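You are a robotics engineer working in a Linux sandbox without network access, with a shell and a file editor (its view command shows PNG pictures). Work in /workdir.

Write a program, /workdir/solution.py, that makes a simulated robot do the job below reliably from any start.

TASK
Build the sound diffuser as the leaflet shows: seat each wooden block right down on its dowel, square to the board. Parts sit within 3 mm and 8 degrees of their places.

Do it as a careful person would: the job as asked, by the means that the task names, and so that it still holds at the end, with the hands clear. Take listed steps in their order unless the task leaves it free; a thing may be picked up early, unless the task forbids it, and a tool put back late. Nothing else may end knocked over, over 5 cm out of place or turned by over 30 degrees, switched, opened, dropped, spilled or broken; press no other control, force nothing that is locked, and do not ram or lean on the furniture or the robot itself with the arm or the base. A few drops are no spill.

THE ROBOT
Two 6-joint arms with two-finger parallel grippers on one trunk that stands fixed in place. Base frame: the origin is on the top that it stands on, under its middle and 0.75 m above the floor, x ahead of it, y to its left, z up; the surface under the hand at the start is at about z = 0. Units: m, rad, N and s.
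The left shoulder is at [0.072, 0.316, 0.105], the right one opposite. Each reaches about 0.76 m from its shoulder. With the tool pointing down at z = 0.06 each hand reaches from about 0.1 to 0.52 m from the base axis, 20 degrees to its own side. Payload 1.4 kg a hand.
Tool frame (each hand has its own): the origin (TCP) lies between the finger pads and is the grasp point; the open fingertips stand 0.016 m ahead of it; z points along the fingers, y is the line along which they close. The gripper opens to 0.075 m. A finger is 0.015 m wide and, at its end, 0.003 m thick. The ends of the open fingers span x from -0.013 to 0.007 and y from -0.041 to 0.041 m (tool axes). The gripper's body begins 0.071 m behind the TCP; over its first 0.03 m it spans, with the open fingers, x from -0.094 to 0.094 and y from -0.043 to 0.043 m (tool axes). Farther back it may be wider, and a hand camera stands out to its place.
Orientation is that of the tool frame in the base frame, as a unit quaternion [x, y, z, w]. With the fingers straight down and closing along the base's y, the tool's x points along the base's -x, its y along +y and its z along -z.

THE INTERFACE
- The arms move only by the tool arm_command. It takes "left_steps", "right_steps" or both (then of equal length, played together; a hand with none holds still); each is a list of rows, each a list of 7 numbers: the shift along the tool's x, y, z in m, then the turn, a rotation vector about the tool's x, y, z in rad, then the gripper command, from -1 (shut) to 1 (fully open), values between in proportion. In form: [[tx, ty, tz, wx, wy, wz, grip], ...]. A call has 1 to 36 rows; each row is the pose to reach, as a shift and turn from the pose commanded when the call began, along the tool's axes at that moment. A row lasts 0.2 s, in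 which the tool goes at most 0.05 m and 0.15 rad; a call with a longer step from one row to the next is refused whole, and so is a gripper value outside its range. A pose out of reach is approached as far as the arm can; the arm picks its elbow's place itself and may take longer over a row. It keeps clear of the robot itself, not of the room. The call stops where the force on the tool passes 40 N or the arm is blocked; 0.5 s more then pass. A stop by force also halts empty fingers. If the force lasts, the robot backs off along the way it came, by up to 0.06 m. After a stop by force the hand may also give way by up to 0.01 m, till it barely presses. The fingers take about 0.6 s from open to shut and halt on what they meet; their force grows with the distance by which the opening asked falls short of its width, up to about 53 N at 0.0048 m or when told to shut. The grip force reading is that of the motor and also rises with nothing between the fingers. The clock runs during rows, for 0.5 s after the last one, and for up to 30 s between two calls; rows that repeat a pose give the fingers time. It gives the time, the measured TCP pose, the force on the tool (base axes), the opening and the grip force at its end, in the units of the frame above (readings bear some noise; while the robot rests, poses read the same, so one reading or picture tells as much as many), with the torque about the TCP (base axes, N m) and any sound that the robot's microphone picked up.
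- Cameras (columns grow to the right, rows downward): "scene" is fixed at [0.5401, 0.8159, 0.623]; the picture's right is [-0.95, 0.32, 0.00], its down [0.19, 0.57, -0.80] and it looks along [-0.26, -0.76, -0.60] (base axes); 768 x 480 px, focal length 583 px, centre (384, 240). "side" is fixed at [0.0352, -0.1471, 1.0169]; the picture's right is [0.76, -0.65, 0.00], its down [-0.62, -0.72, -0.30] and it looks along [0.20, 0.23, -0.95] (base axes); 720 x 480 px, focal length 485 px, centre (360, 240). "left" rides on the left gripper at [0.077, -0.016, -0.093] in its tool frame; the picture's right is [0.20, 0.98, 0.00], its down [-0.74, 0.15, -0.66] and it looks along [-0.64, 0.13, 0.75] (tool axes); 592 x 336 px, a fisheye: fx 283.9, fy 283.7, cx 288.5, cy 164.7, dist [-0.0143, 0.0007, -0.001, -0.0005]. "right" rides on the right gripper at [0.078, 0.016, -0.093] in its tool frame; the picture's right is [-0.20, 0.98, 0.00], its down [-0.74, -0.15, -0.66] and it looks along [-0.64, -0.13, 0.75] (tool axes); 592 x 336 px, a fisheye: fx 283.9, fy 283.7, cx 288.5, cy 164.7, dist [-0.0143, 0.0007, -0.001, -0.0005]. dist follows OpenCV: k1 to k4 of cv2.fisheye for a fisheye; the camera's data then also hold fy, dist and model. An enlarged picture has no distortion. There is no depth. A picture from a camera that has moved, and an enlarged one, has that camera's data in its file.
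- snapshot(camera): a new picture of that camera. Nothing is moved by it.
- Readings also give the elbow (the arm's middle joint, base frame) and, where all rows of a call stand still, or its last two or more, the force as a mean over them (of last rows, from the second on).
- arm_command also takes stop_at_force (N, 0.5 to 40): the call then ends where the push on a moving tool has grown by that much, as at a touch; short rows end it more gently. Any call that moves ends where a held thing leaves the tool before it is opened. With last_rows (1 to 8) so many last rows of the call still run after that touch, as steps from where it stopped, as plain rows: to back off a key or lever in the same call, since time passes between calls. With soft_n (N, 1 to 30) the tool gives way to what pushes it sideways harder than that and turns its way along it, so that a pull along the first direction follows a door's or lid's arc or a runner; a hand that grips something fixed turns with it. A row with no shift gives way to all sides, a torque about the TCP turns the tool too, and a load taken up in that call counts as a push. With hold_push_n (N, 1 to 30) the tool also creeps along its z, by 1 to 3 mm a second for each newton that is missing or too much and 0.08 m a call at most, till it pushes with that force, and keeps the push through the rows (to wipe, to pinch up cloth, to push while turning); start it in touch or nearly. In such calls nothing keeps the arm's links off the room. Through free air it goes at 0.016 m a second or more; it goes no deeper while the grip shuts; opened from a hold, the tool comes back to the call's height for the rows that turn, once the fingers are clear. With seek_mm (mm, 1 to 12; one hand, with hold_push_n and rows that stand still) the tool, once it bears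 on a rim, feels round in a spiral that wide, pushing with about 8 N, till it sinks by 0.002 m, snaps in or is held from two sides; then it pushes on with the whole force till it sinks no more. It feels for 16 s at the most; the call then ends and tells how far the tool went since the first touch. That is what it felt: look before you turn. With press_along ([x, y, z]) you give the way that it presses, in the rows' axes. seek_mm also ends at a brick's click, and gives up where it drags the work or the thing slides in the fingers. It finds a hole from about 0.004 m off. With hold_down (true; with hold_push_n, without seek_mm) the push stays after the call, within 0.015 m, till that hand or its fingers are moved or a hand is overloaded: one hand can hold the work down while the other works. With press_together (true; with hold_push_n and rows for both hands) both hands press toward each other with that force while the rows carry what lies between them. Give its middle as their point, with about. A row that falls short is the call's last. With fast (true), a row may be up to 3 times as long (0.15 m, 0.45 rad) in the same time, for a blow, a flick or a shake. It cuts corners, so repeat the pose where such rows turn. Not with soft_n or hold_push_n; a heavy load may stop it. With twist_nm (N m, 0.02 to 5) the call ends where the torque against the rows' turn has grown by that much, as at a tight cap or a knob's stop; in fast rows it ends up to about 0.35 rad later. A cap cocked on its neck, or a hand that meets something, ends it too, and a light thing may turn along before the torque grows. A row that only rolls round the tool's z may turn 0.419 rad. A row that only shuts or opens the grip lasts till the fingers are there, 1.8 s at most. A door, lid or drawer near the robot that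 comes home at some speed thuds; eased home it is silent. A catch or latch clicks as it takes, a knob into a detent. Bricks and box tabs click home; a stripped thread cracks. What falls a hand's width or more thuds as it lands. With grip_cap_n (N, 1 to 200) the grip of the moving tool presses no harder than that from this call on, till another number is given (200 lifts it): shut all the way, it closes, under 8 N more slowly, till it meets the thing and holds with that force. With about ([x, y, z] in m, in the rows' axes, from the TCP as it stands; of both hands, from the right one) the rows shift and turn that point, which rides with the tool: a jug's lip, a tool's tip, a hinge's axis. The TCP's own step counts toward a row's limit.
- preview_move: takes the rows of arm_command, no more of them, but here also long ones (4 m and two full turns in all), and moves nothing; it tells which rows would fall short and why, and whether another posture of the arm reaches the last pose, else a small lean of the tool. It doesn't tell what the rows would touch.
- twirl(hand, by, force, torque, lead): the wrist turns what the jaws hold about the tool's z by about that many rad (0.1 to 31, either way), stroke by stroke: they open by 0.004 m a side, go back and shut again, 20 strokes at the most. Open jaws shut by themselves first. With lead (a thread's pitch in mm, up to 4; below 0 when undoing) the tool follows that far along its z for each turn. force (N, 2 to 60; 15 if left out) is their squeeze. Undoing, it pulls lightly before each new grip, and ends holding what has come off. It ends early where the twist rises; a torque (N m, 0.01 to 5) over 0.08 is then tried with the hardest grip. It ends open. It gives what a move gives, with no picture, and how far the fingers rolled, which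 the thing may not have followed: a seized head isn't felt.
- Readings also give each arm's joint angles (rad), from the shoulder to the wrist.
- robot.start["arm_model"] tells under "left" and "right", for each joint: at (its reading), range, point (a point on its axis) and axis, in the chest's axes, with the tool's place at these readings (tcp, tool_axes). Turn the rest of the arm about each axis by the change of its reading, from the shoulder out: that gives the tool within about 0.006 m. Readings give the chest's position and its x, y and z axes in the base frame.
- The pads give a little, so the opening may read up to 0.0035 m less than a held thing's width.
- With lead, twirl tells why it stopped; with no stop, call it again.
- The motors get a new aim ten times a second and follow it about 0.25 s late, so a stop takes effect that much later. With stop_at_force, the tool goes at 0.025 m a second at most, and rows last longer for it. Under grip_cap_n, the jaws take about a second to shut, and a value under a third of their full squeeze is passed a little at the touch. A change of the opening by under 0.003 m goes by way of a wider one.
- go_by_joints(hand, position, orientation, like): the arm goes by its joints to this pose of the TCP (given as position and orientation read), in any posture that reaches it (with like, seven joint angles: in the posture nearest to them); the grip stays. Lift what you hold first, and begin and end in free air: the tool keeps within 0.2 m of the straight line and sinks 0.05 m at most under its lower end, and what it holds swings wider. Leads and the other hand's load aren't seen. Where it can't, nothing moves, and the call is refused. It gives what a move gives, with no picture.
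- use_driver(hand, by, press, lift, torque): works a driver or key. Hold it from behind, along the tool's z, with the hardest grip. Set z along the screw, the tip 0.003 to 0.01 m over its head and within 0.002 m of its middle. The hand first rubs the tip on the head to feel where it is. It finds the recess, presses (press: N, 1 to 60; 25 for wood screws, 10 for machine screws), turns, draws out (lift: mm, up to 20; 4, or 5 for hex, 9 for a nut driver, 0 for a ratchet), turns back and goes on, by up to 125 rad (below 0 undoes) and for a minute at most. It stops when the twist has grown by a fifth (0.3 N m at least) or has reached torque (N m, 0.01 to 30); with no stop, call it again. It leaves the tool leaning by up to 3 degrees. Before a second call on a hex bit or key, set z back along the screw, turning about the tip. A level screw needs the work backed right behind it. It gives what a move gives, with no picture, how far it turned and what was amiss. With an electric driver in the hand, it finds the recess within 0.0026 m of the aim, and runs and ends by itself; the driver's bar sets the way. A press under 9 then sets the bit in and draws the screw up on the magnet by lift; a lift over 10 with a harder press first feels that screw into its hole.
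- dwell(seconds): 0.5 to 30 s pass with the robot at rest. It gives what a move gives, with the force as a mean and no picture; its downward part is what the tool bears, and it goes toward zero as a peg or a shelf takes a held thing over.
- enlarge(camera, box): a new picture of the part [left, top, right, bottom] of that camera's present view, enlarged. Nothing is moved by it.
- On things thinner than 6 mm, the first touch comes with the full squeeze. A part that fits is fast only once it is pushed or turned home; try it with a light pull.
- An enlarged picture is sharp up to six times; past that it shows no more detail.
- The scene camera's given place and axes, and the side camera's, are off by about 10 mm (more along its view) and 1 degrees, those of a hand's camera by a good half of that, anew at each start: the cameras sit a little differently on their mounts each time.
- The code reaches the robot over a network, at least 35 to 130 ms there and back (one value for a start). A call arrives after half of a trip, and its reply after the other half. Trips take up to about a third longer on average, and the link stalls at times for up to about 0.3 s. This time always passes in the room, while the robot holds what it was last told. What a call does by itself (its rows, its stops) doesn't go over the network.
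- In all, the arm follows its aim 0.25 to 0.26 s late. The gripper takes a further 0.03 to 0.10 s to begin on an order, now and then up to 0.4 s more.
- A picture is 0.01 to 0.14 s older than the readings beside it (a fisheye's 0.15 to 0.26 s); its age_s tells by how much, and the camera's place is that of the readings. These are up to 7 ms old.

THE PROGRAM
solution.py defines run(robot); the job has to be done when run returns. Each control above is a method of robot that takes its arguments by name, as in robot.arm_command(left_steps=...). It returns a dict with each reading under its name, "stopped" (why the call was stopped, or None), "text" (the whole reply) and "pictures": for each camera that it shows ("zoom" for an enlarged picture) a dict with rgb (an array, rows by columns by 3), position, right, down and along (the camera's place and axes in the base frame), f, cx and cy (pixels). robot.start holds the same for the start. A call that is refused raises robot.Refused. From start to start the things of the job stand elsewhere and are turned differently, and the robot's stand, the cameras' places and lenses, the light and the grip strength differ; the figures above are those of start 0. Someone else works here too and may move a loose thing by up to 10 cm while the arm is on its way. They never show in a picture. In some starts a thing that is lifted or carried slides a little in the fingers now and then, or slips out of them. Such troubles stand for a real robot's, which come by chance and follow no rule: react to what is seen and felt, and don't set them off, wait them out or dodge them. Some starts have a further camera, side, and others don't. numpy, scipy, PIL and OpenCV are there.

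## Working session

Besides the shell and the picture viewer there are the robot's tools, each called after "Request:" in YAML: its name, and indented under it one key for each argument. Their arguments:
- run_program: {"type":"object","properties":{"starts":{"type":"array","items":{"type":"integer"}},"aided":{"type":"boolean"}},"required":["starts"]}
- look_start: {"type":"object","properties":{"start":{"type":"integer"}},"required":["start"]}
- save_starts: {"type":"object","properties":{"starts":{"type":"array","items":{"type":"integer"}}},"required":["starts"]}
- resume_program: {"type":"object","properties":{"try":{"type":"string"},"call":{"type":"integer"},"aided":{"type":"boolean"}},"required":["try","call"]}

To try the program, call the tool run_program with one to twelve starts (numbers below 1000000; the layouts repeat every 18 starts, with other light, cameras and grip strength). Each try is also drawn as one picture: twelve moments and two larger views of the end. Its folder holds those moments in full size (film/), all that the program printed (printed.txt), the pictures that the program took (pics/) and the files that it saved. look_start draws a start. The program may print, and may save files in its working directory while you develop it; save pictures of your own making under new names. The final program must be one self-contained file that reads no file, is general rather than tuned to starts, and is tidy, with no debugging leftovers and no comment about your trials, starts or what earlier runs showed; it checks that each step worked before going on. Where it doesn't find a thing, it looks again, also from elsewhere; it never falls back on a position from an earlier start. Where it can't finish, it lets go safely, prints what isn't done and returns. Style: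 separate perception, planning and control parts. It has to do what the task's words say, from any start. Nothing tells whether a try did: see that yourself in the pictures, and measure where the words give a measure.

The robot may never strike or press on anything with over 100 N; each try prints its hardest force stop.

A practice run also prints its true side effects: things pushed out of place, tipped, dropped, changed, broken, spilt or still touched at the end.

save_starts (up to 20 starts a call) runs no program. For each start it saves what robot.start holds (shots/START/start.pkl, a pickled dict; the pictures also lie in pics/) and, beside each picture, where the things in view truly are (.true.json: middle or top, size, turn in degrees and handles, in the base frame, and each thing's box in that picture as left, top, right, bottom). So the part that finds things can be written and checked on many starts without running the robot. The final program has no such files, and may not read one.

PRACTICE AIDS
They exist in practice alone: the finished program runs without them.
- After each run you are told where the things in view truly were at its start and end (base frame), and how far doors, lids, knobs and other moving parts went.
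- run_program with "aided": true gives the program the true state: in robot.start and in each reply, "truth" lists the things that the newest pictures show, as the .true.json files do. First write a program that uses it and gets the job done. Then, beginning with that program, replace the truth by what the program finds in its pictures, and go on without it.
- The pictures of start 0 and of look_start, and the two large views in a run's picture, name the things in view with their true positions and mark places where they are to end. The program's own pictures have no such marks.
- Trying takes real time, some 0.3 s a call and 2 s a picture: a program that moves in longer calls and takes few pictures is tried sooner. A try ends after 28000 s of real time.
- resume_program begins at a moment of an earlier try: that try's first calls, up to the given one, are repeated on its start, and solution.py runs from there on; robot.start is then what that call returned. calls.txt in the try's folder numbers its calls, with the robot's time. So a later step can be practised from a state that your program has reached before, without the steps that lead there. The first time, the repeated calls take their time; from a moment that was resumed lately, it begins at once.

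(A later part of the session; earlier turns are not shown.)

```bash
cd /workdir; cat parts/30_finding.py
```

```text
# ======================================================================================
# Perception: finding the board, the blocks and the fingers
# ======================================================================================

# Brightness, red over green and green over blue, as logarithms and against the bare table:
# the usual value and its spread.
COLOURS = {"table": ((-0.05, 0.00, 0.00), (0.16, 0.030, 0.045)),
           "shade": ((-0.55, 0.02, 0.02), (0.28, 0.045, 0.060)),
           "board": ((-0.35, -0.16, -0.26), (0.28, 0.030, 0.040)),
           "strip": ((-0.25, 0.81, -0.15), (0.30, 0.150, 0.060)),
           "short top": ((0.42, -0.08, -0.02), (0.15, 0.050, 0.055)),
           "short side": ((-0.72, 0.07, 0.16), (0.28, 0.040, 0.080)),
           "medium top": ((-0.10, 0.32, 0.47), (0.20, 0.065, 0.160)),
           "medium side": ((-1.15, 0.47, 0.74), (0.33, 0.070, 0.180)),
           "long top": ((-0.25, -0.63, -0.24), (0.30, 0.120, 0.045)),
           "long side": ((-1.25, -0.55, -0.14), (0.30, 0.140, 0.080)),
           "longest top": ((-0.55, 0.14, -0.04), (0.20, 0.050, 0.050)),
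           "longest side": ((-1.55, 0.27, 0.14), (0.28, 0.060, 0.085))}
WORK_AREA = (-0.04, 0.68, -0.66, 0.70)
STANDING = doubt([0.01, 0.01, 1e-5], [1e-3, 1e-3, 10])


def table_grid(step, area=WORK_AREA):
    x, y = np.meshgrid(np.arange(area[0], area[1], step), np.arange(area[2], area[3], step), indexing="ij")
    return np.stack([x, y, np.zeros_like(x)], -1)


def tones(view):
    logs = np.log(cv2.GaussianBlur(np.float32(view.rgb), (0, 0), 0.8) + 4)
    return np.dstack([logs.mean(2), logs[..., 0] - logs[..., 1], logs[..., 1] - logs[..., 2]])


def table_tone(views):
    """The colour of the bare table to one camera."""
    found = [np.array([[4.7, 0.27, 0.3]])]
    for view in views:
        pixels = view.project(table_grid(0.01, (0.06, 0.48, -0.36, 0.40)))
        values = sample(tones(view), pixels[view.shows(pixels)])
        found.append(values[(np.abs(values - [4.8, 0.27, 0.33]) < [0.9, 0.17, 0.22]).all(1)])
    return np.median(np.vstack(found), axis=0)


def classify(view, table):
    """Give the view, for every material, a picture of how likely each pixel shows it (0 to 255)."""
    values = (tones(view) - table).astype(np.float32)
    odds = {}
    for name, (usual, spread) in COLOURS.items():
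        distance = (((values - np.float32(usual)) / np.float32(spread)) ** 2).sum(2)
        odds[name] = (1 + distance / 6) ** -4.5 / np.float32(np.prod(spread)) ** 0.5
    total = sum(odds.values()) + 0.03
    odds["table"] = odds["table"] + odds["shade"]
    odds.update({kind: odds[kind + " top"] + odds[kind + " side"] for kind in LENGTHS})
    materials = "table", "board", "strip", "short top", *LENGTHS
    view.colours = {name: np.uint8(255 * odds[name] / total) for name in materials}
    view.colours["dark"] = np.uint8(255 * np.clip(-0.6 - 2.5 * values[..., 0], 0, 1))


def likelihood(view, material, points):
    pixels = view.project(points)
    return sample(view.colours[material], pixels) / 255 * view.shows(pixels, 0)


def align(view, bodies, span, others=()):
    """Turn the view by up to `span` radians to where most of the bodies' edges meet the picture's."""
    logs = np.log(view.smooth + 15)
    gx, gy = cv2.Sobel(logs, -1, 1, 0) / 8, cv2.Sobel(logs, -1, 0, 1) / 8
    doubled = np.dstack([(gx * gx - gy * gy).sum(2), (2 * gx * gy).sum(2)])
    size = np.linalg.norm(doubled, axis=2, keepdims=True) + 1e-9
    doubled *= np.minimum(np.sqrt(size), 0.08) / size
    for reach, count in ((span, 17), (span / 5, 9)):
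        edges = Edges(view, bodies, others, spacing=10)
        if len(edges.owner) < 10:
            return
        points, _, normals = edges.seen()
        wanted = np.column_stack([normals[:, 0] ** 2 - normals[:, 1] ** 2, 2 * normals[:, 0] * normals[:, 1]])
        angles = np.linspace(-reach, reach, count)
        field = cv2.GaussianBlur(doubled, (0, 0), max(1.0, 0.6 * view.f * (angles[1] - angles[0])))
        turns = turn(list(itertools.product(angles, angles, angles[::2])))
        scores = [(sample(field, view.pixels(view.local(points) @ some)) * wanted).sum((1, 2))
                  for some in np.array_split(turns, 6)]
        view.pose = view.pose @ frame(turns[np.concatenate(scores).argmax()])


def find_board(view):
    """The board's pose by this view's own camera data; or None."""
    view.pose = view.given.copy()
    places = table_grid(0.006, (0.15, 0.58, -0.42, 0.45)).reshape(-1, 1, 3)
    ticks = np.arange(-2, 3) * PITCH
    ring = [[*xy, 0] for t in (-0.09, 0.09) for s in (-0.12, 0.12) for xy in ((s, t), (t, s))]
    marks = (("board", 1.0, [[x, y, BOARD_TOP] for x in ticks for y in ticks]),
             ("board", -0.5, ring),
             ("strip", 0.3, [[STRIP[0] + 0.004, y, BOARD_TOP] for y in ticks[1:4]]),
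             ("short top", 0.3, [[*xy, DOWEL_TOP] for xy in CELLS.values()]))
    scores = sum(weight * likelihood(view, material, places + points).mean(1) for material, weight, points in marks)
    for _ in range(3):
        place = places[scores.argmax()]
        if scores.max() < 0.25:
            break
        scores[np.linalg.norm(places - place, axis=2)[:, 0] < 0.03] = 0
        for yaw in (0.0, -0.2, 0.2):
            board = Board(upright(place[0], yaw))
            view.pose = view.given.copy()
            align(view, [board], 0.012 / norm(view.eye - place))
            edges = fit(view, [board], {board: doubt(0.02, 5)}, reaches=(12, 8, 6, 4, 2.5))
            board.pose, view.pose = view.given @ inverse(view.pose) @ board.pose, view.given.copy()
            count, share = edges.support()
            if count > 0.6 * edges.total[0] and share > 0.72 and lean_of(board.pose) < 0.17:
                return board.pose
    return None


def colour_share(view, block, others):
    """How much of the block's faces shows its colour, over the points that nothing hides."""
    eye = carry(inverse(block.pose), view.eye)
    points, weights = [], []
    for axis, sign in itertools.product(range(3), (-1, 1)):
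        facing = (sign * eye[axis] - block.half[axis]) / norm(eye)
        if facing > 0:
            face = np.array(list(itertools.product([sign], *[(-0.7, -0.25, 0.25, 0.7)] * 2)))
            points.append(np.roll(face, axis, axis=1) * block.half)
            weights.append(np.full(16, facing))
    if not points:
        return 0.0
    points, weights = carry(block.pose, np.vstack(points)), np.concatenate(weights)
    weights *= view.shows(view.project(points))
    for other in others:
        weights *= ~other.hides(view.eye, points)
    return float(likelihood(view, block.kind, points) @ weights / max(weights.sum(), 1e-6))


def outline_contrast(view, half, rotation, places):
    """For a box at each of many places: how much the colour changes across its edges."""
    eye = (view.eye - places.mean(0)) @ rotation
    points, tangents, _ = box_outline(half, eye, 0.014 / norm(eye)) @ rotation.T
    across = 0.003 * unit(np.cross(tangents, points + places.mean(0) - view.eye))
    sides = [view.project(places[:, None] + points + sign * across) for sign in (-1, 1)]
    change = np.log((sample(view.smooth, sides[0]) + 12) / (sample(view.smooth, sides[1]) + 12))
    return (np.minimum(np.linalg.norm(change, axis=2), 0.45) * view.shows(sides[0])).mean(1) / 0.45


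def block_guesses(view, kind, known):
    """Likely poses of a block of this kind standing on the table that the known bodies leave unexplained."""
    half = Block(kind, None).half
    places = table_grid(0.004).reshape(-1, 3) + UP * half[2]
    places = places[likelihood(view, kind, places + UP * half[2]) > 0.3]
    places = places[np.linalg.norm(places - view.eye, axis=1) < 0.003 * view.f]
    for body in known:
        places = places[~body.hides(view.eye, places + UP * half[2], 0.001)]
    probes = np.array([[x, y, half[2]] for x in (-0.011, 0.011) for y in (-0.011, 0.011)] + [[0, 0, 0]])
    colour = likelihood(view, kind, places[:, None] + probes).mean(1)
    places, colour = places[colour > 0.4], colour[colour > 0.4]
    guesses = []
    tiles = np.floor(places[:, :2] / 0.05) @ [1000, 1]
    for tile in np.unique(tiles):
        here = tiles == tile
        for rotation in turn(np.outer(np.radians(np.arange(0, 90, 9)), UP)):
            scores = outline_contrast(view, half, rotation, places[here]) * np.sqrt(colour[here])
            guesses.append((scores.max(), frame(rotation, places[here][scores.argmax()])))
    return [(score, Block(kind, pose)) for score, pose in guesses if score > 0.33]


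def evidence(view, block, others):
    """The share of the block's outline in sight, the share of that which is there, and its colour share."""
    edges = Edges(view, [block], others, spacing=4)
    if len(edges.owner) < 12:
        return 0.0, 0.0, 0.0
    edges.search(3)
    count, share = edges.support(tolerance=1.5)
    return count / edges.total[0], share, colour_share(view, block, others)


def credit(view, block, others):
    """How much a view speaks for a block, or against it."""
    in_sight, share, colour = evidence(view, block, others)
    return in_sight * (share + min(colour, 0.6) - 0.9) * min(1.0, view.f * WIDTH / norm(block.top - view.eye) / 30)


def table_round(view, block, others):
    """How much of what shows round a block is the table."""
    ways = np.linspace(0, 2 * np.pi, 24, endpoint=False)
    radius = norm((np.abs(block.pose[:3, :3]) @ block.half)[:2]) + 0.005
    points = block.pose[:3, 3] * [1, 1, 0] + radius * np.column_stack([np.cos(ways), np.sin(ways), 0 * ways])
    clear = view.shows(view.project(points))
    for body in [block, *others]:
        clear &= ~body.hides(view.eye, points)
    return float(likelihood(view, "table", points)[clear].mean()) if clear.sum() > 3 else 1.0


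def find_blocks(view, known, kinds=tuple(LENGTHS)):
    """The blocks standing on the table that a located view shows besides the known bodies."""
    guesses = sorted((guess for kind in kinds for guess in block_guesses(view, kind, known)),
                     key=lambda guess: -guess[0])
    found, tried = [], []
    for _, block in guesses:
        others = list(known) + found
        place = block.pose[:3, 3].copy()
        if (sum(kind == block.kind and norm(place - at) < 0.015 for kind, at in tried) >= 2
                or any(body.hides(view.eye, place[None] * [1, 1, 2], -0.002)[0] for body in others)):
            continue
        tried.append((block.kind, place))
        size = view.f * WIDTH / norm(place - view.eye)
        fit(view, [block], {block: STANDING}, others, (np.clip(size / 8, 3, 14), np.clip(size / 16, 3, 7), 2.5))
        in_sight, share, colour = evidence(view, block, others)
        if (in_sight > 0.55 and share > 0.7 and colour > 0.5 and table_round(view, block, others) > 0.3
                and not any(overlap(block, body) for body in others)):
            found.append(block)
    return found


def overlap(block, body):
    return box_distance(*body.boxes[0], carry(block.pose, box_skin(block.half * 0.8))).min() < 0


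def likeness(view, kind, poses, others, blur):
    """For a block at each of many poses: how well its edges and its colour agree with the picture, where
    nothing hides them, looking `blur` metres to each side of an edge."""
    half, axes = Block(kind, None).half, np.eye(3)
    marks = [(share * axes[along] + s * axes[along - 1] + t * axes[along - 2], axes[along], s * axes[along - 1],
              t * axes[along - 2])
             for along, s, t, share in itertools.product(range(3), (-1, 1), (-1, 1), (-0.55, 0.55))]
    corners, tangents, *faces = np.transpose(marks, (1, 0, 2))
    points, back = carry(poses, corners * half), transposed(poses[:, :3, :3])
    rays = unit(points - view.eye)
    facing = sum(((face @ back) * rays).sum(2) < 0 for face in faces)
    across = np.cross(tangents @ back, rays)
    weights = (facing > 0) * np.linalg.norm(across, axis=2) * (tangents @ half)
    across = unit(across) * np.sign((across * (sum(faces) @ back)).sum(2, keepdims=True))
    inside, outside = view.project(points - blur * across), view.project(points + blur * across)
    weights *= view.shows(inside) & view.shows(outside)
    for other in others:
        weights[weights > 0] *= ~other.hides(view.eye, points[weights > 0])
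    change = np.linalg.norm(np.log((sample(view.smooth, inside) + 12) / (sample(view.smooth, outside) + 12)), axis=2)
    within, without = (sample(view.colours[kind], pixels) / 255 for pixels in (inside, outside))
    sharp = np.tanh(change / 0.35) * (0.3 + 0.7 * within)
    scores = np.where(facing == 1, sharp + within - 0.5 * without - 0.7, 0.5 * (sharp + within + without) - 0.7)
    return (scores * weights).sum(1) / half.sum() / 6


def fallen_places(views, kind, known, area):
    """Places over an area where the views together show a colour of this kind that no known block explains."""
    grid = table_grid(0.008, area)[:, :, None] + np.outer(np.arange(0.004, 0.16, 0.008), UP)
    votes, counts = np.zeros(grid.shape[:3]), np.ones(grid.shape[:3])
    for view in views:
        clear = view.shows(view.project(grid))
        for body in known:
            beyond = 2.0 if getattr(body, "kind", None) == kind else 1.0
            clear[clear] = ~body.hides(view.eye, view.eye + beyond * (grid[clear] - view.eye))
        votes += clear * likelihood(view, kind, grid)
        counts += clear
    votes = ndimage.uniform_filter(votes / counts, 3)
    places = []
    while len(places) < 3 and votes.max() > 0.2:
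        near = np.linalg.norm(grid - grid.reshape(-1, 3)[votes.argmax()], axis=3) < 0.02 + LENGTHS[kind] / 2
        places.append(grid[near & (votes > 0.7 * votes.max())])
        votes[near] = 0
    return places


def find_fallen(views, kind, known, area):
    """A block of this kind in any attitude over an area, from located views; or None.

    A swarm of poses is bred toward those that all the views bear out.
    """
    chance = np.random.default_rng(0)
    for places in fallen_places(views, kind, known, area):
        others = [body for body in known if isinstance(body, Block) and norm(body.pose[:2, 3] - places[0, :2]) < 0.2]
        poses = frame(Rotation.from_quat(chance.normal(size=(6000, 4))).as_matrix(), chance.choice(places, 6000))
        for blur, kept in ((0.006, 150), (0.005, 80), (0.004, 40), (0.003, 20), (0.002, 10), (0.0015, 1)):
            scores = sum(likeness(view, kind, poses, others, blur) for view in views)
            best = poses[np.argsort(-scores)[:kept]]
            spread = blur * np.repeat([0.6, 25], 3)
            poses = nudged(np.repeat(best, 2400 // kept, 0), chance.normal(size=(2400, 6)) * spread)
        block = Block(kind, best[0])
        block.doubt, block.way_up = doubt(0.002, 3), 0.0
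        for view in views:
            block.doubt = fit(view, [block], {block: block.doubt}, known, (4, 2.5)).doubts[block] + doubt(0.0004, 0.4)
        if sum(credit(view, block, known) for view in views) > 0.4 and not any(overlap(block, body) for body in known):
            block.loosen(0.002, 3)
            return block
    return None


def hole_evidence(view, block, others):
    """How strongly a view says that the hole is at the block's foot (above zero) or at its top (below)."""
    eye = carry(inverse(block.pose), view.eye)
    end = np.sign(eye[2])
    size = view.f * 2 * DOWEL_RADIUS * (abs(eye[2]) - block.half[2]) / norm(eye) ** 2
    ways = np.linspace(0, 2 * np.pi, 12, endpoint=False)
    ring = np.column_stack([np.cos(ways), np.sin(ways), 0 * ways])
    points = carry(block.pose, np.vstack([0.0025 * ring, 0.009 * ring]) + end * block.half * UP)
    pixels = view.project(points)
    if size < 5 or not view.shows(pixels).all() or any(body.hides(view.eye, points).any() for body in others):
        return 0.0
    inner, outer = np.log(sample(view.smooth, pixels).mean(1) + 5).reshape(2, -1)
    return -end * np.clip((np.percentile(outer - inner, 25) - 0.15) / 0.12, -1, 1) * min(size / 12, 1)


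def find_slide(view, block, pinch, others):
    """Where a held block is now if it has slid between the pads, as it does mostly downward; else None."""
    down = unit(np.cross(pinch[:3, 1], np.cross(-UP, pinch[:3, 1])))
    edges = Edges(view, [block], others, spacing=8)
    points, _, normals = edges.seen()
    across = np.abs(edges.placed()[1] @ pinch[:3, 1]) > 0.7  # only such edges tell much about a slide
    weights = np.where(across, 1.0, 0.5)
    for other in others:
        weights *= ~other.hides(view.eye, points + 0.012 * down)
    if weights[across].sum() < 5:
        return None
    slides = np.array(list(itertools.product(np.arange(-8, 9) * 0.0007, np.arange(-5, 24) * 0.0007,
                                             np.radians(np.arange(-12, 13) * 0.8))))
    twists = slides @ block_diag([np.cross(down, pinch[:3, 1]), down], pinch[:3, 1])
    moves = nudged(pinch, twists) @ inverse(pinch)
    pixels = view.project(carry(moves, points))
    logs = np.log(view.smooth + 12)
    change = np.linalg.norm(sample(logs, pixels + 1.6 * normals) - sample(logs, pixels - 1.6 * normals), axis=2)
    wooden = sample(np.maximum(view.colours[block.kind], view.colours["dark"]), pixels - 2.5 * normals) / 255
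    contrast = np.where(view.shows(pixels), np.tanh(change / 0.35) * (0.3 + 0.7 * wooden) + 0.5 * (wooden - 1), 0.5)
    unusual = np.abs(slides[:, 0]) / 0.05 + np.maximum(-slides[:, 1], 0) / 0.05 + np.abs(slides[:, 2]) / 1.2
    scores = contrast @ weights / weights.sum() - unusual
    still = (np.abs(slides) < [0.001, 0.001, 0.02]).all(1)
    return moves[scores.argmax()] @ block.pose if scores.max() > scores[still].max() + 0.04 else None


class Fingers:
    """The outline of the two fingers as their hand's camera sees them, in the tool frame."""

    # x, y beyond half the opening, z
    OUTER = np.array([[0.0057, 0.0029, 0.0153], [0.0057, 0.0074, -0.0112], [0.0057, 0.0188, -0.0392]])
    INNER = np.array([[-0.0043, -0.0001, 0.0143], [-0.0333, 0.0008, -0.0192]])
    END = np.array([[0.0046, 0.0005, 0.0157], [0.0046, 0.0025, 0.0157]])
    ROOT = np.array([[0.0057, 0.033, -0.072], [0.0057, 0.002, -0.072], [-0.09, 0.033, -0.072], [-0.09, 0.002, -0.072]])

    def __init__(self, opening):
        self.opening, self.pose = opening, np.eye(4)

    def on_side(self, points, side):
        return (points + [0, self.opening / 2, 0]) * [1, side, 1]

    def outline(self, eye, pixel):
        lines = ((self.OUTER[:2], 7), (self.OUTER[1:], 7), (self.INNER, 9), (self.END, 3))
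        parts = []
        for side, (ends, count) in itertools.product((1, -1), lines):
            start, end = self.on_side(ends, side)
            parts += [[start + (end - start) * (k + 0.5) / count, unit(end - start), np.zeros(3)] for k in range(count)]
        return np.array(parts).transpose(1, 0, 2)

    def hides(self, eye, points, grow=0.0):
        return np.zeros(len(points), bool)

    def mask_in(self, view, mount, margin):
        """Leave the gripper out of its own camera's picture."""
        pieces = [self.on_side(np.vstack(rows), side) for side in (1, -1)
                  for rows in ((self.OUTER[:2], self.INNER, self.END), (self.OUTER[1:], self.INNER[1:], self.ROOT))]
        pieces.append(np.array(list(itertools.product((0.02, -0.1), (-0.06, 0.06), (-0.071, -0.16)))))
        view.mask([carry(inverse(mount), piece) for piece in pieces], margin * view.f / 0.11)


def find_mount(pictures, mount, opening):
    """The hand camera's true place in the tool frame, from pictures of the same part of its view; or None.

    The fingers are the only dark thing that stays put, so the brightest of the pictures shows them best.
    """
    view = View({**pictures[0], "rgb": np.max([picture["rgb"] for picture in pictures], axis=0)})
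    view.pose = mount
    fingers = Fingers(opening)
    points, tangents, _ = fingers.outline(None, None)
    pixels = view.project(points)
    inward = np.vstack([finger.mean(0) - finger for finger in np.split(pixels, 2)])
    normals = unit(view.project(points + 1e-4 * tangents) - pixels)[:, ::-1] * [1, -1]
    normals *= np.sign((normals * inward).sum(1))[:, None] * 0.0012 * view.f / 0.11
    steps = np.arange(-0.018, 0.0181, 0.0015)
    shifts = np.array(list(itertools.product(steps, repeat=3)))
    pixels = view.project(points + shifts[:, None])
    brightness = np.log(view.smooth.mean(2) + 10)
    contrast = np.clip(sample(brightness, pixels - normals) - sample(brightness, pixels + normals), -0.6, 0.6)
    fingers.pose = upright(shifts[contrast.mean(1).argmax()])
    edges = fit(view, [fingers], {fingers: doubt(0.005, 0.01)}, reaches=(4, 2.5))
    return shifted(mount, -fingers.pose[:3, 3]) if edges.support()[1] > 0.75 else None
```

```bash
cd /workdir; cat dev/debug.py; tail -25 runs/022_start38/log.txt | cut -c1-220
```

```text
# ---------------------------------------------------------------- development hooks
import os, pickle, time, traceback
np.set_printoptions(precision=1, suppress=True, linewidth=220)
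class D:
    out = None; n = 0; pics = 0; rec = []; job = None; dir = '.'; draw = True; t = 0; truth = None
def log(*a):
    print(f'[{D.n} {D.t:.0f}s]', *a, file=D.out, flush=True)
def mm(tw): return np.r_[tw[:3] * 1000, np.degrees(tw[3:])]
def overlay(view, edges, k=2):
    im = (255 * (view.rgb[..., ::-1] / 255) ** .6).astype(np.uint8)
    im[view.masked] = im[view.masked] * .75 + np.array([40, 0, 0])
    im = cv2.resize(im, None, fx=k, fy=k, interpolation=cv2.INTER_CUBIC)
    for px, ok in edges:
        for p, o in zip(px, ok):
            cv2.circle(im, tuple(np.rint(((p + .5) * k - .5) * 8).astype(int).tolist()), 9, (0, 255, 0) if o else (255, 0, 255), -1, cv2.LINE_AA, 3)
    return im
def marks(e):
    if not len(e.owner): return np.zeros((0, 2)), []
    e.search(3); _, g, w = e.misses(1.3)
    return e.seen()[1], (abs(g) < 1.3) & (w > 0)
def save(view, tag):
    if not D.draw: return
    room = D.job.room
    es = getattr(view, 'marks', []) + ([marks(Edges(view, room.bodies()))] if room.board else [])
    im = overlay(view, es, 2 if view.fisheye is not None else 1.5)
    cv2.putText(im, tag, (5, 20), 0, .7, (0, 255, 255), 2)
    cv2.imwrite(f'{D.dir}/dbg/{tag}.jpg', im)
class Recorder:
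    def __init__(s, robot): s.robot = robot; s.start = robot.start; s.Refused = robot.Refused
    def __getattr__(s, name):
        def call(**k):
            r = getattr(s.robot, name)(**k); D.n += 1; D.t = r.get('time', D.t); D.truth = r.get('truth', D.truth)
            D.rec.append((name, k, r)); watch()
            if name == 'preview_move' and 'short' in r['text']: log('   preview', r['text'][:260])
            if name == 'arm_command':
                h = 'left' if 'left_steps' in k else 'right'; rows = k[h + '_steps']
                o = {a: b for a, b in k.items() if 'steps' not in a}
                if r['stopped'] or VERBOSE:
                    log('   cmd', h[0], len(rows), mm(np.array(rows[-1][:6])), o, 'F', np.array(r[h + '_force']), 'w %.1f' % (1000 * r[h + '_grip_width']), r['stopped'] or '', *[l for l in r['text'].split('\n') if 'sound' in l.lower() or 'heard' in l.lower()])
            return r
        return call
VERBOSE = False
def wrap(cls, name, after=None, before=None):
    f = getattr(cls, name)
    def g(self, *a, **k):
        c = before(self, *a, **k) if before else None
        r = f(self, *a, **k)
        if after: after(self, r, c, *a, **k)
        return r
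    setattr(cls, name, g)
def where(b):
    p = inverse(D.job.room.board.pose) @ b.pose; f = carry(p, -UP * b.length / 2)
    c = min(CELLS, key=lambda c: norm(CELLS[c] - f[:2]))
    ang = np.degrees([p[0, 2], p[1, 2], off_square(yaw_of(p))])
    if norm(CELLS[c] - f[:2]) < .025: return f'{b.kind}@{c} {(f - [*CELLS[c], BOARD_TOP]) * 1000} {ang}'
    return f'{b.kind} {b.foot * 1000} {ang}'
def after_look(eyes, r, c, arm, *a, **k):
    save(D.view, f'{D.n:03d}')
    log('look', arm.side[0], 'ok' if r is not None else 'UNLOCATED', 'moved', mm(twist_between(c, arm.pose)), where(arm.held) if arm.held else '', 'lost:' + str([b.kind for b in eyes.room.blocks if b.lost]) if any(b.lost for b in eyes.room.blocks) else '')
def after_load(eyes, r, c, arm, view):
    b = arm.held
    m = view.masked; view.masked = c[1]
    view.marks = [marks(Edges(view, [b], eyes.room.bodies()))]; view.masked = m
    log('   load', r, len(view.marks[0][1]), '%.2f' % np.mean(view.marks[0][1]) if len(view.marks[0][1]) else '', 'change', mm(twist_between(inverse(c[0]), inverse(arm.grip))), 'vs plan', mm(twist_between(inverse(D.move.grip), inverse(arm.grip))))
def keep_view(eyes, r, c, *a): D.view = r
def keep_job(job, r, c, *a): D.job = job
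wrap(Job, '__init__', keep_job)
wrap(Eyes, 'hand_view', keep_view)
wrap(Eyes, 'look', after_look, lambda eyes, arm, *a, **k: arm.pose)
wrap(Eyes, 'measure_load', after_load, lambda eyes, arm, view: (arm.grip, view.masked.copy()))
def before_take(job, m):
    D.move = m; log('=== TAKE', m.arm.side, where(m.block), 'tilt %.0f' % np.degrees(np.arccos(-m.grip[2, 2])), '' if m.block.stands else 'FALLEN z %s goal z %s' % (m.block.pose[:3, 2].round(2).tolist(), m.goal[:3, 2].round(2).tolist()), 'to', m.cell or m.goal[:2, 3] * 1000, 'strain %.1f' % m.strain, 'heading %.0f' % np.degrees(yaw_of(m.goal @ m.grip @ frame(FINGERS_DOWN))))
wrap(Job, 'take', None, before_take)
wrap(Job, 'seat', lambda job, r, c, m: log('--- SEATED', where(m.block)), lambda job, m: log('--- seat', [x * 1000 for x in way_in(job.room, m.block, m.cell) or []]))
def after_in(eyes, r, c, fixed, hand):
    for i, v in enumerate([v for _, v in fixed] + [v for _, _, v in hand]): save(v, f's{D.n:03d}_{i:02d}')
    room = eyes.room
    log('board', room.board.pose[:3, 3] * 1000, 'yaw %.2f' % np.degrees(yaw_of(room.board.pose)), 'blocks', len(room.blocks), 'missing', room.missing(), 'fixed', list(eyes.corrections))
    for arm in eyes.arms: log(arm.side, 'mount', (arm.mount - inverse(frame(Rotation.from_quat(D.start[arm.side + '_orientation']).as_matrix(), D.start[arm.side + '_position'])) @ View(arm.first_picture).given)[:3, 3] * 1000, 'joints', np.degrees(arm.calibration.causes[:10]), 'base', arm.calibration.causes[10:13] * 1000, 'tool', arm.calibration.causes[16:19] * 1000)
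    h = (room.clutter.field <= 0).sum(2)[::-1, ::-1]
    im = cv2.cvtColor(cv2.resize((h * 16).clip(0, 255).astype(np.uint8), None, fx=8, fy=8, interpolation=cv2.INTER_NEAREST), cv2.COLOR_GRAY2BGR)
    for b in room.bodies():
        p = carry(b.pose, box_corners(b.half))[:, :2]
        cv2.polylines(im, [cv2.convexHull(np.column_stack([(WORK_AREA[3] - .005 - p[:, 1]) * 800, (WORK_AREA[1] - .005 - p[:, 0]) * 800]).astype(np.int32))], True, (0, 200, 0))
    cv2.imwrite(f'{D.dir}/dbg/clutter.jpg', im)
wrap(Eyes, 'take_in', after_in)
def print(*a, **k):
    if 'file' in k: return __import__('builtins').print(*a, **k)
    log('!!!', *a); __import__('builtins').print(D.n, *a)
def watch():
    for t in D.truth or []:
        if 'centre' not in t: continue
        key = t['name']; c = np.array(t['centre']); known = D.places.setdefault(key, [])
        held = [a for a in D.job.arms if a.held is not None and norm(a.pose[:3, 3] - c) < .1] if D.job else []
        if 'wooden' in key and not held and all(norm(c - k) > .003 for k in known) and D.job and D.job.room.board and not any(norm(b.pose[:3, 3] - c) < .02 for b in (D.job.room.blocks if D.job else [])):
            known.append(c); log('   truth', key, c * 1000, 'yaw', t.get('yaw'), 'tilt', t.get('tilt'))
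D.places = {}
_run = run
def run(robot):
    os.makedirs(D.dir + '/dbg', exist_ok=True); D.out = open(D.dir + '/log.txt', 'w'); D.start = robot.start
    t = time.time()
    try:
        _run(Recorder(robot))
    except Exception:
        log(traceback.format_exc()); print(traceback.format_exc()[-300:])
    finally:
        if D.job and D.job.room.board:
            for b in D.job.room.blocks: log('END', where(b), 'LOST' * b.lost)
        log('real time', round(time.time() - t), 'cpu', round(time.process_time()))
        if D.dir == '.': pickle.dump((robot.start, D.rec), open('rec.pkl', 'wb'))
D.loads = []
def dump_load(eyes, arm, view):
    held = arm.held; board = eyes.room.board.pose
    truth = [t for t in D.truth or [] if t['name'].startswith(held.kind + ' wooden')]
    D.loads.append(dict(n=D.n, side=arm.side, kind=held.kind, mount=arm.mount, opening=arm.opening, first=arm.first_grip, grip=arm.grip, plan=D.move.grip, board=board, truth=truth, tone=eyes.tones[arm.side], fresh=D.fresh, blocks=[(b.kind, b.pose) for b in eyes.room.blocks]))
    D.fresh = False
def after_look2(eyes, r, c, arm, *a, **k):
    if D.loads and D.loads[-1]['n'] == D.n: D.loads[-1].update(pose=D.view.pose, after=arm.grip, located=r is not None)
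def fresh(*a): D.fresh = True
wrap(Eyes, 'measure_load', None, dump_load); wrap(Eyes, 'look', after_look2); wrap(Job, 'take', None, fresh)
_run2 = run
def run(robot):
    try: _run2(robot)
    finally: pickle.dump(D.loads, open(D.dir + '/loads.pkl', 'wb'))

D.fallen = []
def slim(v):
    return dict(picture=v.picture, pose=v.pose, masked=np.packbits(v.masked), tone=v.tone)
_classify = classify
def classify(view, table):
    view.tone = table; _classify(view, table)
_find_fallen = find_fallen
def find_fallen(views, kind, known, area):
    t = time.process_time(); b = _find_fallen(views, kind, known, area)
    log('find_fallen', kind, len(views), 'views', '%.0fs' % (time.process_time() - t), b and (b.pose[:3, 3] * 1000, b.pose[:3, 2].round(2).tolist(), 'rests', b.rests, [round(credit(v, b, known), 2) for v in views], [round(float(hole_evidence(v, b, known)), 2) for v in views]))
    pickle.dump(dict(views=[slim(v) for v in views], kind=kind, board=known[0].pose, blocks=[(k.kind, k.pose) for k in known[1:]], area=area, found=b and b.pose, truth=[x for x in D.truth or [] if x['name'].startswith(kind + ' w')]), open(f'{D.dir}/fallen{D.n:03d}.pkl', 'wb'))
    for i, v in enumerate(views):
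        v.marks = [marks(Edges(v, [b], known))] if b else []
        save(v, f'f{D.n:03d}_{i}')
    return b
wrap(Job, 'inspect', lambda job, r, c: [log('INSPECTED', where(b)) for b in job.room.blocks if b in job.room.crooked()])
wrap(Job, 'sweep', None, lambda job: log('SWEEP', job.room.missing()))
wrap(Room, 'check_way_up', lambda room, r, c, v, b: log('   way up', b.kind, '%.2f' % b.way_up, 'FLIPPED') if c[:3, 2] @ b.pose[:3, 2] < 0 else None, lambda room, v, b: b.pose)
[123 251s] look r ok moved [-0.1  0.  -0.2 -0.   0.   0. ] short [119.9 111.8   0.5] [ 0.1  0.  14.6] 
[124 253s] --- seat [array([-12. ,   0.6,  35.7]), array([-4. ,  0.2, 20.7]), array([ 0. ,  0. , 20.7])]
[126 258s]    truth short wooden block [314.  32. 155.] yaw -88.0 tilt 14
[127 260s]    truth short wooden block [430.  71.  33.] yaw -1.0 tilt 0
[127 260s] @@@ DROPPED short from [329.2   5.  158.9] tilt -4
[127 260s] !!! injected drop
[135 277s] look l ok moved [ 0.3  0.9 -0.7  0.1  0.2  0.1]  lost:['short']
[138 283s] look l ok moved [ 0.2 -0.2 -0.7  0.   0.1 -0.1]  lost:['short']
[141 290s] look l ok moved [-0.6 -0.8  0.1  0.   0.  -0.3]  lost:['short']
[141 290s] find_fallen short 4 views 2s (array([438.8,  53.8,  39.9]), [-0.79, 0.03, -0.61], 'rests', np.False_, [-0.0, np.float64(0.48), np.float64(0.28), np.float64(0.45)], [0.0, 0.0, 0.0, 0.0])
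[143 300s] !!! Not done: no short block in row 3, column 3; no medium block in row 1, column 2; no medium block in row 3, column 1; no medium block in row 4, column 4; no long block in row 1, column 1; no long block in r
[143 300s] END long [462.5 103.    0. ] [ -0.    0.  -26.9] 
[143 300s] END long [ 322.8 -307.7    0. ] [ -0.    0.  -34.4] 
[143 300s] END long [354.  167.6   0. ] [ 0.  0. 14.] 
[143 300s] END long [ 168.9 -112.9    0. ] [ 0.   0.  22.9] 
[143 300s] END medium [ 389.1 -229.7    0. ] [  0.    0.  -24.7] 
[143 300s] END medium [ 432.2 -344.7   -0. ] [ -0.    0.  -12.1] 
[143 300s] END longest [423.9 245.4   0. ] [-0.  -0.  30.8] 
[143 300s] END medium [352.4 250.9   0. ] [  0.   -0.  -11.6] 
[143 300s] END longest [530.6 188.6  -0. ] [-0. -0. 21.] 
[143 300s] END longest [ 457.9 -245.3    0. ] [0.  0.  2.3] 
[143 300s] END short@(1, 1) [0.2 0.1 0.1] [-0.  -0.  -0.5] 
[143 300s] END short@(3, 0) [0.  0.2 0. ] [-0.  -0.1  0.2] 
[143 300s] END short [450.7  53.4  49. ] [-45.5  -0.7  -1.4] 
[143 300s] real time 358 cpu 82
```

```bash
cd /workdir; cat parts/50_control.py; sed -n 1,140p parts/20_edges.py
```

```text
# ======================================================================================
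# Control: one arm with its gripper and camera
# ======================================================================================


class Setback(Exception):
    """A step did not work; the job takes stock and tries again."""


class Arm:
    """Moves one arm to poses in the room, as its calibration says that they must be read."""

    ROW_SHIFT, ROW_TURN, CALL_ROWS = 0.035, 0.12, 26
    OUT_OF_REACH = "out of reach"

    def __init__(self, robot, side, readings):
        self.robot, self.side, self.readings = robot, side, readings
        chest = frame_of(readings["chest axes"], readings["chest position"])
        self.linkage = Linkage(readings["arm_model"][side], chest)
        self.calibration = Calibration(self.linkage)
        self.first_picture = readings["pictures"][side]
        self.mount = inverse(self.read) @ View(self.first_picture).given
        self.lookouts = high_postures(self)
        self.asked_opening = FULL_OPENING
        self.other = None
        self.aim = self.read
        self.held = self.grip = self.first_grip = None
        self.mishaps = []  # poses of the tool that were aimed at when something went wrong
        self.patience = 1.5  # a pose near more mishaps than this is not tried again

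    @property
    def read(self):
        rotation = Rotation.from_quat(self.readings[self.side + "_orientation"]).as_matrix()
        return frame(rotation, self.readings[self.side + "_position"])

    @property
    def angles(self):
        return self.linkage.solve(self.read)

    @property
    def pose(self):
        return self.calibration.true(self.read)

    @property
    def opening(self):
        return self.readings[self.side + "_grip_width"]

    @property
    def grips(self):
        return abs(self.opening - WIDTH) < 0.004

    @property
    def blank(self):
        """A view of the hand's camera that only tells which parts of it the gripper leaves free."""
        return self.view_of(self.first_picture)

    def view_of(self, picture):
        view = View(picture)
        view.pose = self.pose @ self.mount
        Fingers(self.opening).mask_in(view, self.mount, 0.0015)
        return view

    def link_balls(self, count):
        """Balls in the room that cover so many of the links: turret, upper arm and forearm."""
        _, joints, axes = self.linkage.forward(self.angles)
        foot, shoulder, elbow, wrist = np.array([[*self.linkage.base, 0.03]]), joints[:, 1], joints[:, 2], joints[:, 3]
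        crook = elbow + 0.055 * unit(np.cross(wrist - elbow, axes[:, 2]))
        links = (foot, shoulder, 2), (shoulder, elbow, 6), (crook, wrist, 6)
        return np.vstack([balls_along(*link, 0.05)[0] for link in links[:count]])

    def balls(self):
        """Balls in the room that cover the whole arm as it stands."""
        gripper = gripper_balls(self.opening, SIDES[self.side])
        gripper[:, :3] = carry(self.pose, gripper[:, :3])
        return np.vstack([gripper, self.link_balls(3)])

    def rows(self, start, poses):
        """A call's rows through these poses, their turns running on past half a circle."""
        steps = inverse(start) @ poses
        turns = turn_of(steps)
        for before, after in zip(turns, turns[1:]):
            if norm(after - before) > np.pi:
                after -= 2 * np.pi * unit(after)
        grip = np.full(len(steps), 2 * self.asked_opening / FULL_OPENING - 1)
        return {self.side + "_steps": np.column_stack([steps[:, :3, 3], turns, grip]).tolist()}

    def can_follow(self, postures):
        """Whether a way through these postures keeps clear of the robot itself, by its own reckoning."""
        lengths = np.r_[0, np.cumsum(np.linalg.norm(np.diff(postures, axis=0), axis=1))]
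        along = np.linspace(0, lengths[-1], 31)[1:]
        poses = self.linkage.forward(np.column_stack([np.interp(along, lengths, joint) for joint in postures.T]))[0]
        try:
            return "would meet" not in self.robot.preview_move(**self.rows(self.read, poses))["text"]
        except self.robot.Refused:
            return True

    def play(self, poses, **options):
        """Send rows through these poses as they are to be read. Gives the reason of a stop, if any."""
        self.aim = self.read
        for some in np.array_split(poses, -(-len(poses) // self.CALL_ROWS)):
            try:
                reply = self.robot.arm_command(**self.rows(self.aim, some), **options)
            except self.robot.Refused as refusal:
                raise Setback(f"a move of the {self.side} arm was refused: {refusal}") from refusal
            self.readings.update(reply)
            stopped = reply["stopped"] or (self.OUT_OF_REACH if self.OUT_OF_REACH in reply["text"] else None)
            self.aim = self.read if stopped else some[-1]
            if self.held is not None and not self.grips:
                raise Setback(f"the {self.held.kind} block left the {self.side} hand")
            if stopped:
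                return stopped
        return None

    def follow(self, postures):
        """Go through postures in free air, easing into and out of each."""
        poses = []
        for start, end in zip(postures, postures[1:]):
            tools = self.linkage.forward(start + np.outer(np.linspace(0, 1, 21), end - start))[0]
            steps = twist_between(tools[:-1], tools[1:]).reshape(-1, 2, 3)
            count = int(1.6 * 20 * (np.linalg.norm(steps, axis=2) / [self.ROW_SHIFT, self.ROW_TURN]).max()) + 2
            shares = (1 - np.cos(np.linspace(0, np.pi, count + 1)[1:])) / 2
            poses += list(self.linkage.forward(start + np.outer(shares, end - start))[0])
        stopped = self.play(np.array(poses + poses[-1:] * 2))
        if stopped:
            raise Setback(f"the {self.side} arm was stopped on its way: {stopped}")

    def slide(self, goal, pace=0.012, **options):
        """Go straight to a pose, `pace` metres a row. Gives the reason of a stop, if any."""
        start = self.pose
        twist = twist_between(start, goal)
        count = int(max(norm(twist[:3]), 0.2 * norm(twist[3:])) / pace) + 1
        poses = self.calibration.read(between(start, goal, np.arange(1, count + 1) / count))
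        return self.play(np.concatenate([poses, poses[[-1, -1]]]), **options)

    def miss(self, goal, point):
        """How far a point of the tool's frame is from where the goal puts it, height counting less
        and every degree of the tool's turn as half a millimetre."""
        pose = self.pose
        shift = (carry(pose, point) - carry(goal, point)) * [1, 1, 0.4]
        return max(norm(shift), 0.03 * norm(twist_between(pose, goal)[3:]))

    def settle(self, goal, within, point=PAD):
        """Take out by the readings what the joints' friction left of the way."""
        for _ in range(5):
            miss = self.miss(goal, point)
            if miss < within:
                return
            stopped = self.slide(between(self.pose, goal, [0.75 if miss < 0.002 else 1.0])[0])
            if stopped == self.OUT_OF_REACH:
                return
            if stopped:
                raise Setback(f"the {self.side} hand met something: {stopped}")

    def relax(self):
        """Take back what was commanded beyond the thing that the tool bears on."""
        self.play(np.array([self.read @ inverse(self.aim) @ self.read]))

    def set_opening(self, opening):
        self.asked_opening = opening
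        self.play(np.array([self.read] * 3))


# ======================================================================================
# Perception: pictures, shapes, and fitting the one to the other
# ======================================================================================


class View:
    """A picture with its camera, whose pose is `given` as the robot reports it and `pose` as fitted."""

    FISHEYE_RIM = 1.05  # radians from the axis; farther out the picture is black

    def __init__(self, picture):
        self.picture = picture
        self.rgb = np.asarray(picture["rgb"])
        self.smooth = cv2.GaussianBlur(np.float32(self.rgb), (0, 0), 0.6)
        self.size = np.array(self.rgb.shape[1::-1])
        self.f = picture["f"]
        self.focal = np.array([self.f, picture.get("fy", self.f)])
        self.centre = np.array([picture["cx"], picture["cy"]]) - 0.5
        self.fisheye = np.r_[picture["dist"][::-1], 1] if picture.get("model") == "fisheye" else None
        self.given = frame_of([picture[axis] for axis in ("right", "down", "along")], picture["position"])
        self.pose = self.given.copy()
        self.masked = np.zeros(self.rgb.shape[:2], bool)
        if self.fisheye is not None:
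            rows, columns = np.indices(self.masked.shape)
            self.masked = np.hypot(columns - self.centre[0], rows - self.centre[1]) > self.FISHEYE_RIM * self.f
        self.colours = None

    @property
    def eye(self):
        return self.pose[:3, 3]

    def local(self, points):
        return (points - self.eye) @ self.pose[:3, :3]

    def pixels(self, local):
        depth = local[..., 2:]
        scale = 1 / np.maximum(depth, 0.005)
        if self.fisheye is not None:
            radius = np.maximum(np.linalg.norm(local[..., :2], axis=-1, keepdims=True), 1e-9)
            angle = np.minimum(np.arctan2(radius, depth), 1.5)
            scale = angle * np.polyval(self.fisheye, angle ** 2) / radius
        return np.where(depth > 0.005, self.focal * local[..., :2] * scale + self.centre, -1e4)

    def project(self, points):
        return self.pixels(self.local(points))

    def shows(self, pixels, border=3):
        inside = ((pixels >= border) & (pixels <= self.size - 1 - border)).all(-1)
        at = np.clip(np.rint(pixels), 0, self.size - 1).astype(int)
        return inside & ~self.masked[at[..., 1], at[..., 0]]

    def cover(self, solids, grow):
        """A picture of what the hulls of these sets of points (camera frame) cover, and `grow` pixels round them."""
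        shares = np.linspace(0, 1, 5)[:, None, None, None]
        image = np.zeros(self.masked.shape, np.uint8)
        for corners in solids:
            points = (shares * corners + (1 - shares) * corners[:, None]).reshape(-1, 3)
            points = points[points[:, 2] > 0.006]
            if len(points):
                hull = cv2.convexHull(np.rint(self.pixels(points)).astype(np.int32))
                cv2.fillConvexPoly(image, hull, 1)
                cv2.polylines(image, [hull], True, 1, max(1, int(2 * grow)))
        return image

    def mask(self, solids, grow):
        self.masked |= self.cover(solids, grow) > 0

    def mask_balls(self, balls, grow):
        """Leave out what these balls (x, y, z, radius) cover when grown by so many metres."""
        ways = np.vstack([unit(box_corners(np.ones(3))), np.eye(3), -np.eye(3)])
        self.mask(self.local(balls[:, :3])[:, None] + (balls[:, 3, None, None] + grow) * ways, 0)


def sample(image, pixels):
    """Values of an image between its pixels, for an array of places of any shape."""
    flat = pixels.reshape(-1, 2).astype(np.float32)
    grid = np.zeros((len(flat) // 1024 + 1, 1024, 2), np.float32)
    grid.reshape(-1, 2)[:len(flat)] = flat
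    layers = image.reshape(*image.shape[:2], -1)
    values = [cv2.remap(np.ascontiguousarray(layers[..., k:k + 4]), grid, None, cv2.INTER_LINEAR,
                        borderMode=cv2.BORDER_REPLICATE).reshape(grid.shape[0] * 1024, -1)
              for k in range(0, layers.shape[2], 4)]
    return np.hstack(values)[:len(flat)].reshape(pixels.shape[:-1] + image.shape[2:])


def box_outline(half, eye, pixel, bevel=BEVEL):
    """Points on the edges of a box that face the eye, the edges' directions, and the way outward
    (zero where both faces show). `pixel` is the angle between two points."""
    points, tangents, outward = [], [], []
    axes = np.eye(3)
    for along, s, t in itertools.product(range(3), (-1, 1), (-1, 1)):
        a, b = (along + 1) % 3, (along + 2) % 3
        heights = np.array([s * eye[a] - half[a], t * eye[b] - half[b]])
        facing = (heights > 0).sum()
        if facing == 0 or facing == 2 and heights.min() < 0.05 * heights.max():  # too near the outline to tell
            continue
        middle = s * (half[a] - bevel) * axes[a] + t * (half[b] - bevel) * axes[b]
        ends = unit(middle + np.outer((-1, 1), half[along] * axes[along]) - eye)
        count = int(np.clip(norm(ends[0] - ends[1]) / pixel, 2, 28))
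        way = unit(s * axes[a] + t * axes[b])
        if facing == 1:
            side = unit(np.cross(axes[along], eye - middle))
            way = side * np.sign(side @ way)
        elif way[2] > 0.5:
            middle = middle - bevel * UP  # a bevel is lit like the top beside it
        steps = ((np.arange(count) + 0.5) / count * 2 - 1) * (half[along] - 0.0015)
        points.append(middle + bevel * way + np.outer(steps, axes[along]))
        tangents.append(np.tile(axes[along], (count, 1)))
        outward.append(np.tile(way * (facing == 1), (count, 1)))
    if not points:
        return np.zeros((3, 0, 3))
    return np.stack([np.vstack(points), np.vstack(tangents), np.vstack(outward)])


class Block:
    """A wooden block. Its frame lies in its middle, with z away from the hole."""

    surround = 0.022  # the table this near is taken to be bare

    def __init__(self, kind, pose):
        self.kind, self.pose = kind, pose
        self.length = LENGTHS[kind]
        self.half = np.array([WIDTH, WIDTH, self.length]) / 2
        self.doubt = doubt([0.004, 0.004, 1e-5], [1e-3, 1e-3, 5])
        self.cell, self.lost = None, False
        self.glimpsed = False  # found anew in one picture only, which can take a lying block for a standing one
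        self.way_up = np.inf  # the weight of the evidence that the hole is at the foot

    @property
    def boxes(self):
        return [(self.pose, self.half)]

    @property
    def skin(self):
        return carry(self.pose, box_skin(self.half))

    def outline(self, eye, pixel):
        return box_outline(self.half, eye, pixel)
```

```bash
cd /workdir; sed -n 140,200p parts/20_edges.py; ls runs/022_start38 runs/022_start38/dbg | tail -30; cat dev/show.py; cat dev/replay.py
```

```text
        return box_outline(self.half, eye, pixel)

    def hides(self, eye, points, grow=0.0):
        return behind_box(self.pose, self.half + grow, eye, points)

    @property
    def top(self):
        return carry(self.pose, UP * self.length / 2)

    @property
    def foot(self):
        return carry(self.pose, -UP * self.length / 2)

    @property
    def at_rest(self):
        """The nearest pose with a face flat on the table."""
        axis = np.abs(self.pose[2, :3]).argmax()
        normal = self.pose[:3, axis] * np.sign(self.pose[2, axis])
        righted = turn(unit(np.cross(normal, UP)) * np.arccos(min(normal[2], 1))) @ self.pose[:3, :3]
        return frame(righted, [*self.pose[:2, 3], self.half[axis]])

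    @property
    def rests(self):
        twist = twist_between(self.pose, self.at_rest)
        return abs(twist[2]) < 0.004 and norm(twist[3:]) < 0.08

    @property
    def stands(self):
        return self.rests and self.pose[2, 2] > 0.9

    def loosen(self, shift, angle):
        """Allow for its being so many metres and degrees from its pose: along the table if it rests on it."""
        self.doubt = doubt(shift, angle)
        if self.rests:
            self.pose, self.doubt = self.at_rest, doubt([shift, shift, 1e-5], [1e-3, 1e-3, angle])


class Board:
    """The back board. Its frame lies on the table under its middle, with x away from the red strip."""

    surround = 0.03

    def __init__(self, pose):
        self.pose = pose
        self.half = np.array([BOARD_SIDE, BOARD_SIDE, BOARD_TOP]) / 2

    @property
    def boxes(self):
        """The slab, the cleats that hold it at the middle of each side, and the dowels."""
        slab, dowel = self.half * [1, 1, 2], np.array([DOWEL_RADIUS, DOWEL_RADIUS, DOWEL_TOP])
        cleats = [np.array([0.116, 0.052, 0.011]), np.array([0.052, 0.116, 0.011])]
        return ([(self.pose, half) for half in (slab, *cleats)]
                + [(self.pose @ upright([*xy, 0]), dowel) for xy in CELLS.values()])

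    def outline(self, eye, pixel):
        lift = UP * BOARD_TOP / 2
        slab = box_outline(self.half, eye - lift, 1.5 * pixel)
        slab[0] += lift
        parts = [slab[:, slab[0, :, 2] > 0.6 * BOARD_TOP]]
        x0, x1, y0, y1 = STRIP
        parts += [np.array([[[x, y, BOARD_TOP]], [[0, 1, 0]], [[out, 0, 0]]])
097.jpg
100.jpg
105.jpg
108.jpg
113.jpg
117.jpg
119.jpg
121.jpg
123.jpg
135.jpg
138.jpg
141.jpg
clutter.jpg
f141_0.jpg
f141_1.jpg
f141_2.jpg
f141_3.jpg
s052_00.jpg
s052_01.jpg
s052_02.jpg
s052_03.jpg
s052_04.jpg
s052_05.jpg
s052_06.jpg
s052_07.jpg
s052_08.jpg
s052_09.jpg
s052_10.jpg
s052_11.jpg
s052_12.jpg
import sys,cv2,glob,numpy as np
# show.py RUN tag tag ... [-n cols] [-s scale] [-c x0,y0,x1,y1]
a=sys.argv[1:]; o={'-n':2,'-s':.75,'-c':None}
for k in list(o):
    if k in a: i=a.index(k); o[k]=a[i+1]; del a[i:i+2]
ims=[]; run=None
for t in a:
    if 'start' in t or '/' in t: run=t if '/' in t else 'runs/'+t; continue
    for f in sorted(glob.glob(f'/workdir/{run}/dbg/{t}.jpg')):
        im=cv2.imread(f)
        if o['-c']: x0,y0,x1,y1=map(int,o['-c'].split(',')); im=im[y0:y1,x0:x1].copy(); cv2.putText(im,t,(5,20),0,.7,(0,255,255),2)
        ims.append(im)
n=int(o['-n']); h=max(i.shape[0] for i in ims); w=max(i.shape[1] for i in ims)
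out=np.zeros((-(-len(ims)//n)*h,n*w,3),np.uint8)
for k,i in enumerate(ims): out[k//n*h:k//n*h+i.shape[0],k%n*w:k%n*w+i.shape[1]]=i
s=float(o['-s']); cv2.imwrite('/workdir/tmp/a.png',cv2.resize(out,None,fx=s,fy=s,interpolation=cv2.INTER_AREA)); print(len(ims))
# replay.py RUN [upto] : runs the present parts on the recorded replies (by call order), logs to tmp/replay
import sys, pickle, os, glob, resource
sys.path.insert(0, '/workdir/dev')
src = ''.join(open(f).read() for f in sorted(glob.glob('/workdir/parts/*.py'))) + open('/workdir/dev/debug.py').read() + (open(os.environ['EXTRA']).read() if 'EXTRA' in os.environ else '')
open('/workdir/tmp/_rep.py', 'w').write(src); os.environ.setdefault('OMP_NUM_THREADS', '1')
exec(compile(src, '/workdir/tmp/_rep.py', 'exec'))
class End(BaseException): pass
class Replay:
    class Refused(Exception): pass
    def __init__(s, run, upto=10**9):
        s.start, s.rec = pickle.load(open(f'/workdir/runs/{run}/rec.pkl', 'rb')); s.n = 0; s.upto = upto
    def __getattr__(s, name):
        def call(**k):
            if s.n >= min(len(s.rec), s.upto): raise End
            nm, kk, r = s.rec[s.n]
            if nm != name: log('DIVERGED', s.n, nm, name); raise End
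            s.n += 1
            return r
        return call
def replay(run_name, upto=10**9, draw=False):
    D.dir = '/workdir/tmp/replay/' + run_name; D.draw = draw; D.n = 0; D.rec = []
    try: run(Replay(run_name, upto))
    except End: pass
    return D.job
if __name__ == '__main__':
    replay(sys.argv[1], int(sys.argv[2]) if len(sys.argv) > 2 else 10**9, len(sys.argv) > 3)
    sys.stdout.write(f'calls {D.n} peak MB {resource.getrusage(resource.RUSAGE_SELF).ru_maxrss/1024}\n')
```

```bash
cd /workdir; python3 dev/show.py 022_start38 f141_0 f141_1 f141_2 f141_3; tail -c 1500 runs/022_start38/printed.txt
```

```text
4
0 side camera hidden
127 injected drop
143 Not done: no short block in row 3, column 3; no medium block in row 1, column 2; no medium block in row 3, column 1; no medium block in row 4, column 4; no long block in row 1, column 1; no long block in row 2, column 3; no long block in row 3, column 4; no long block in row 4, column 2; no longest block in row 1, column 3; no longest block in row 2, column 4; no longest block in row 3, column 2.
```

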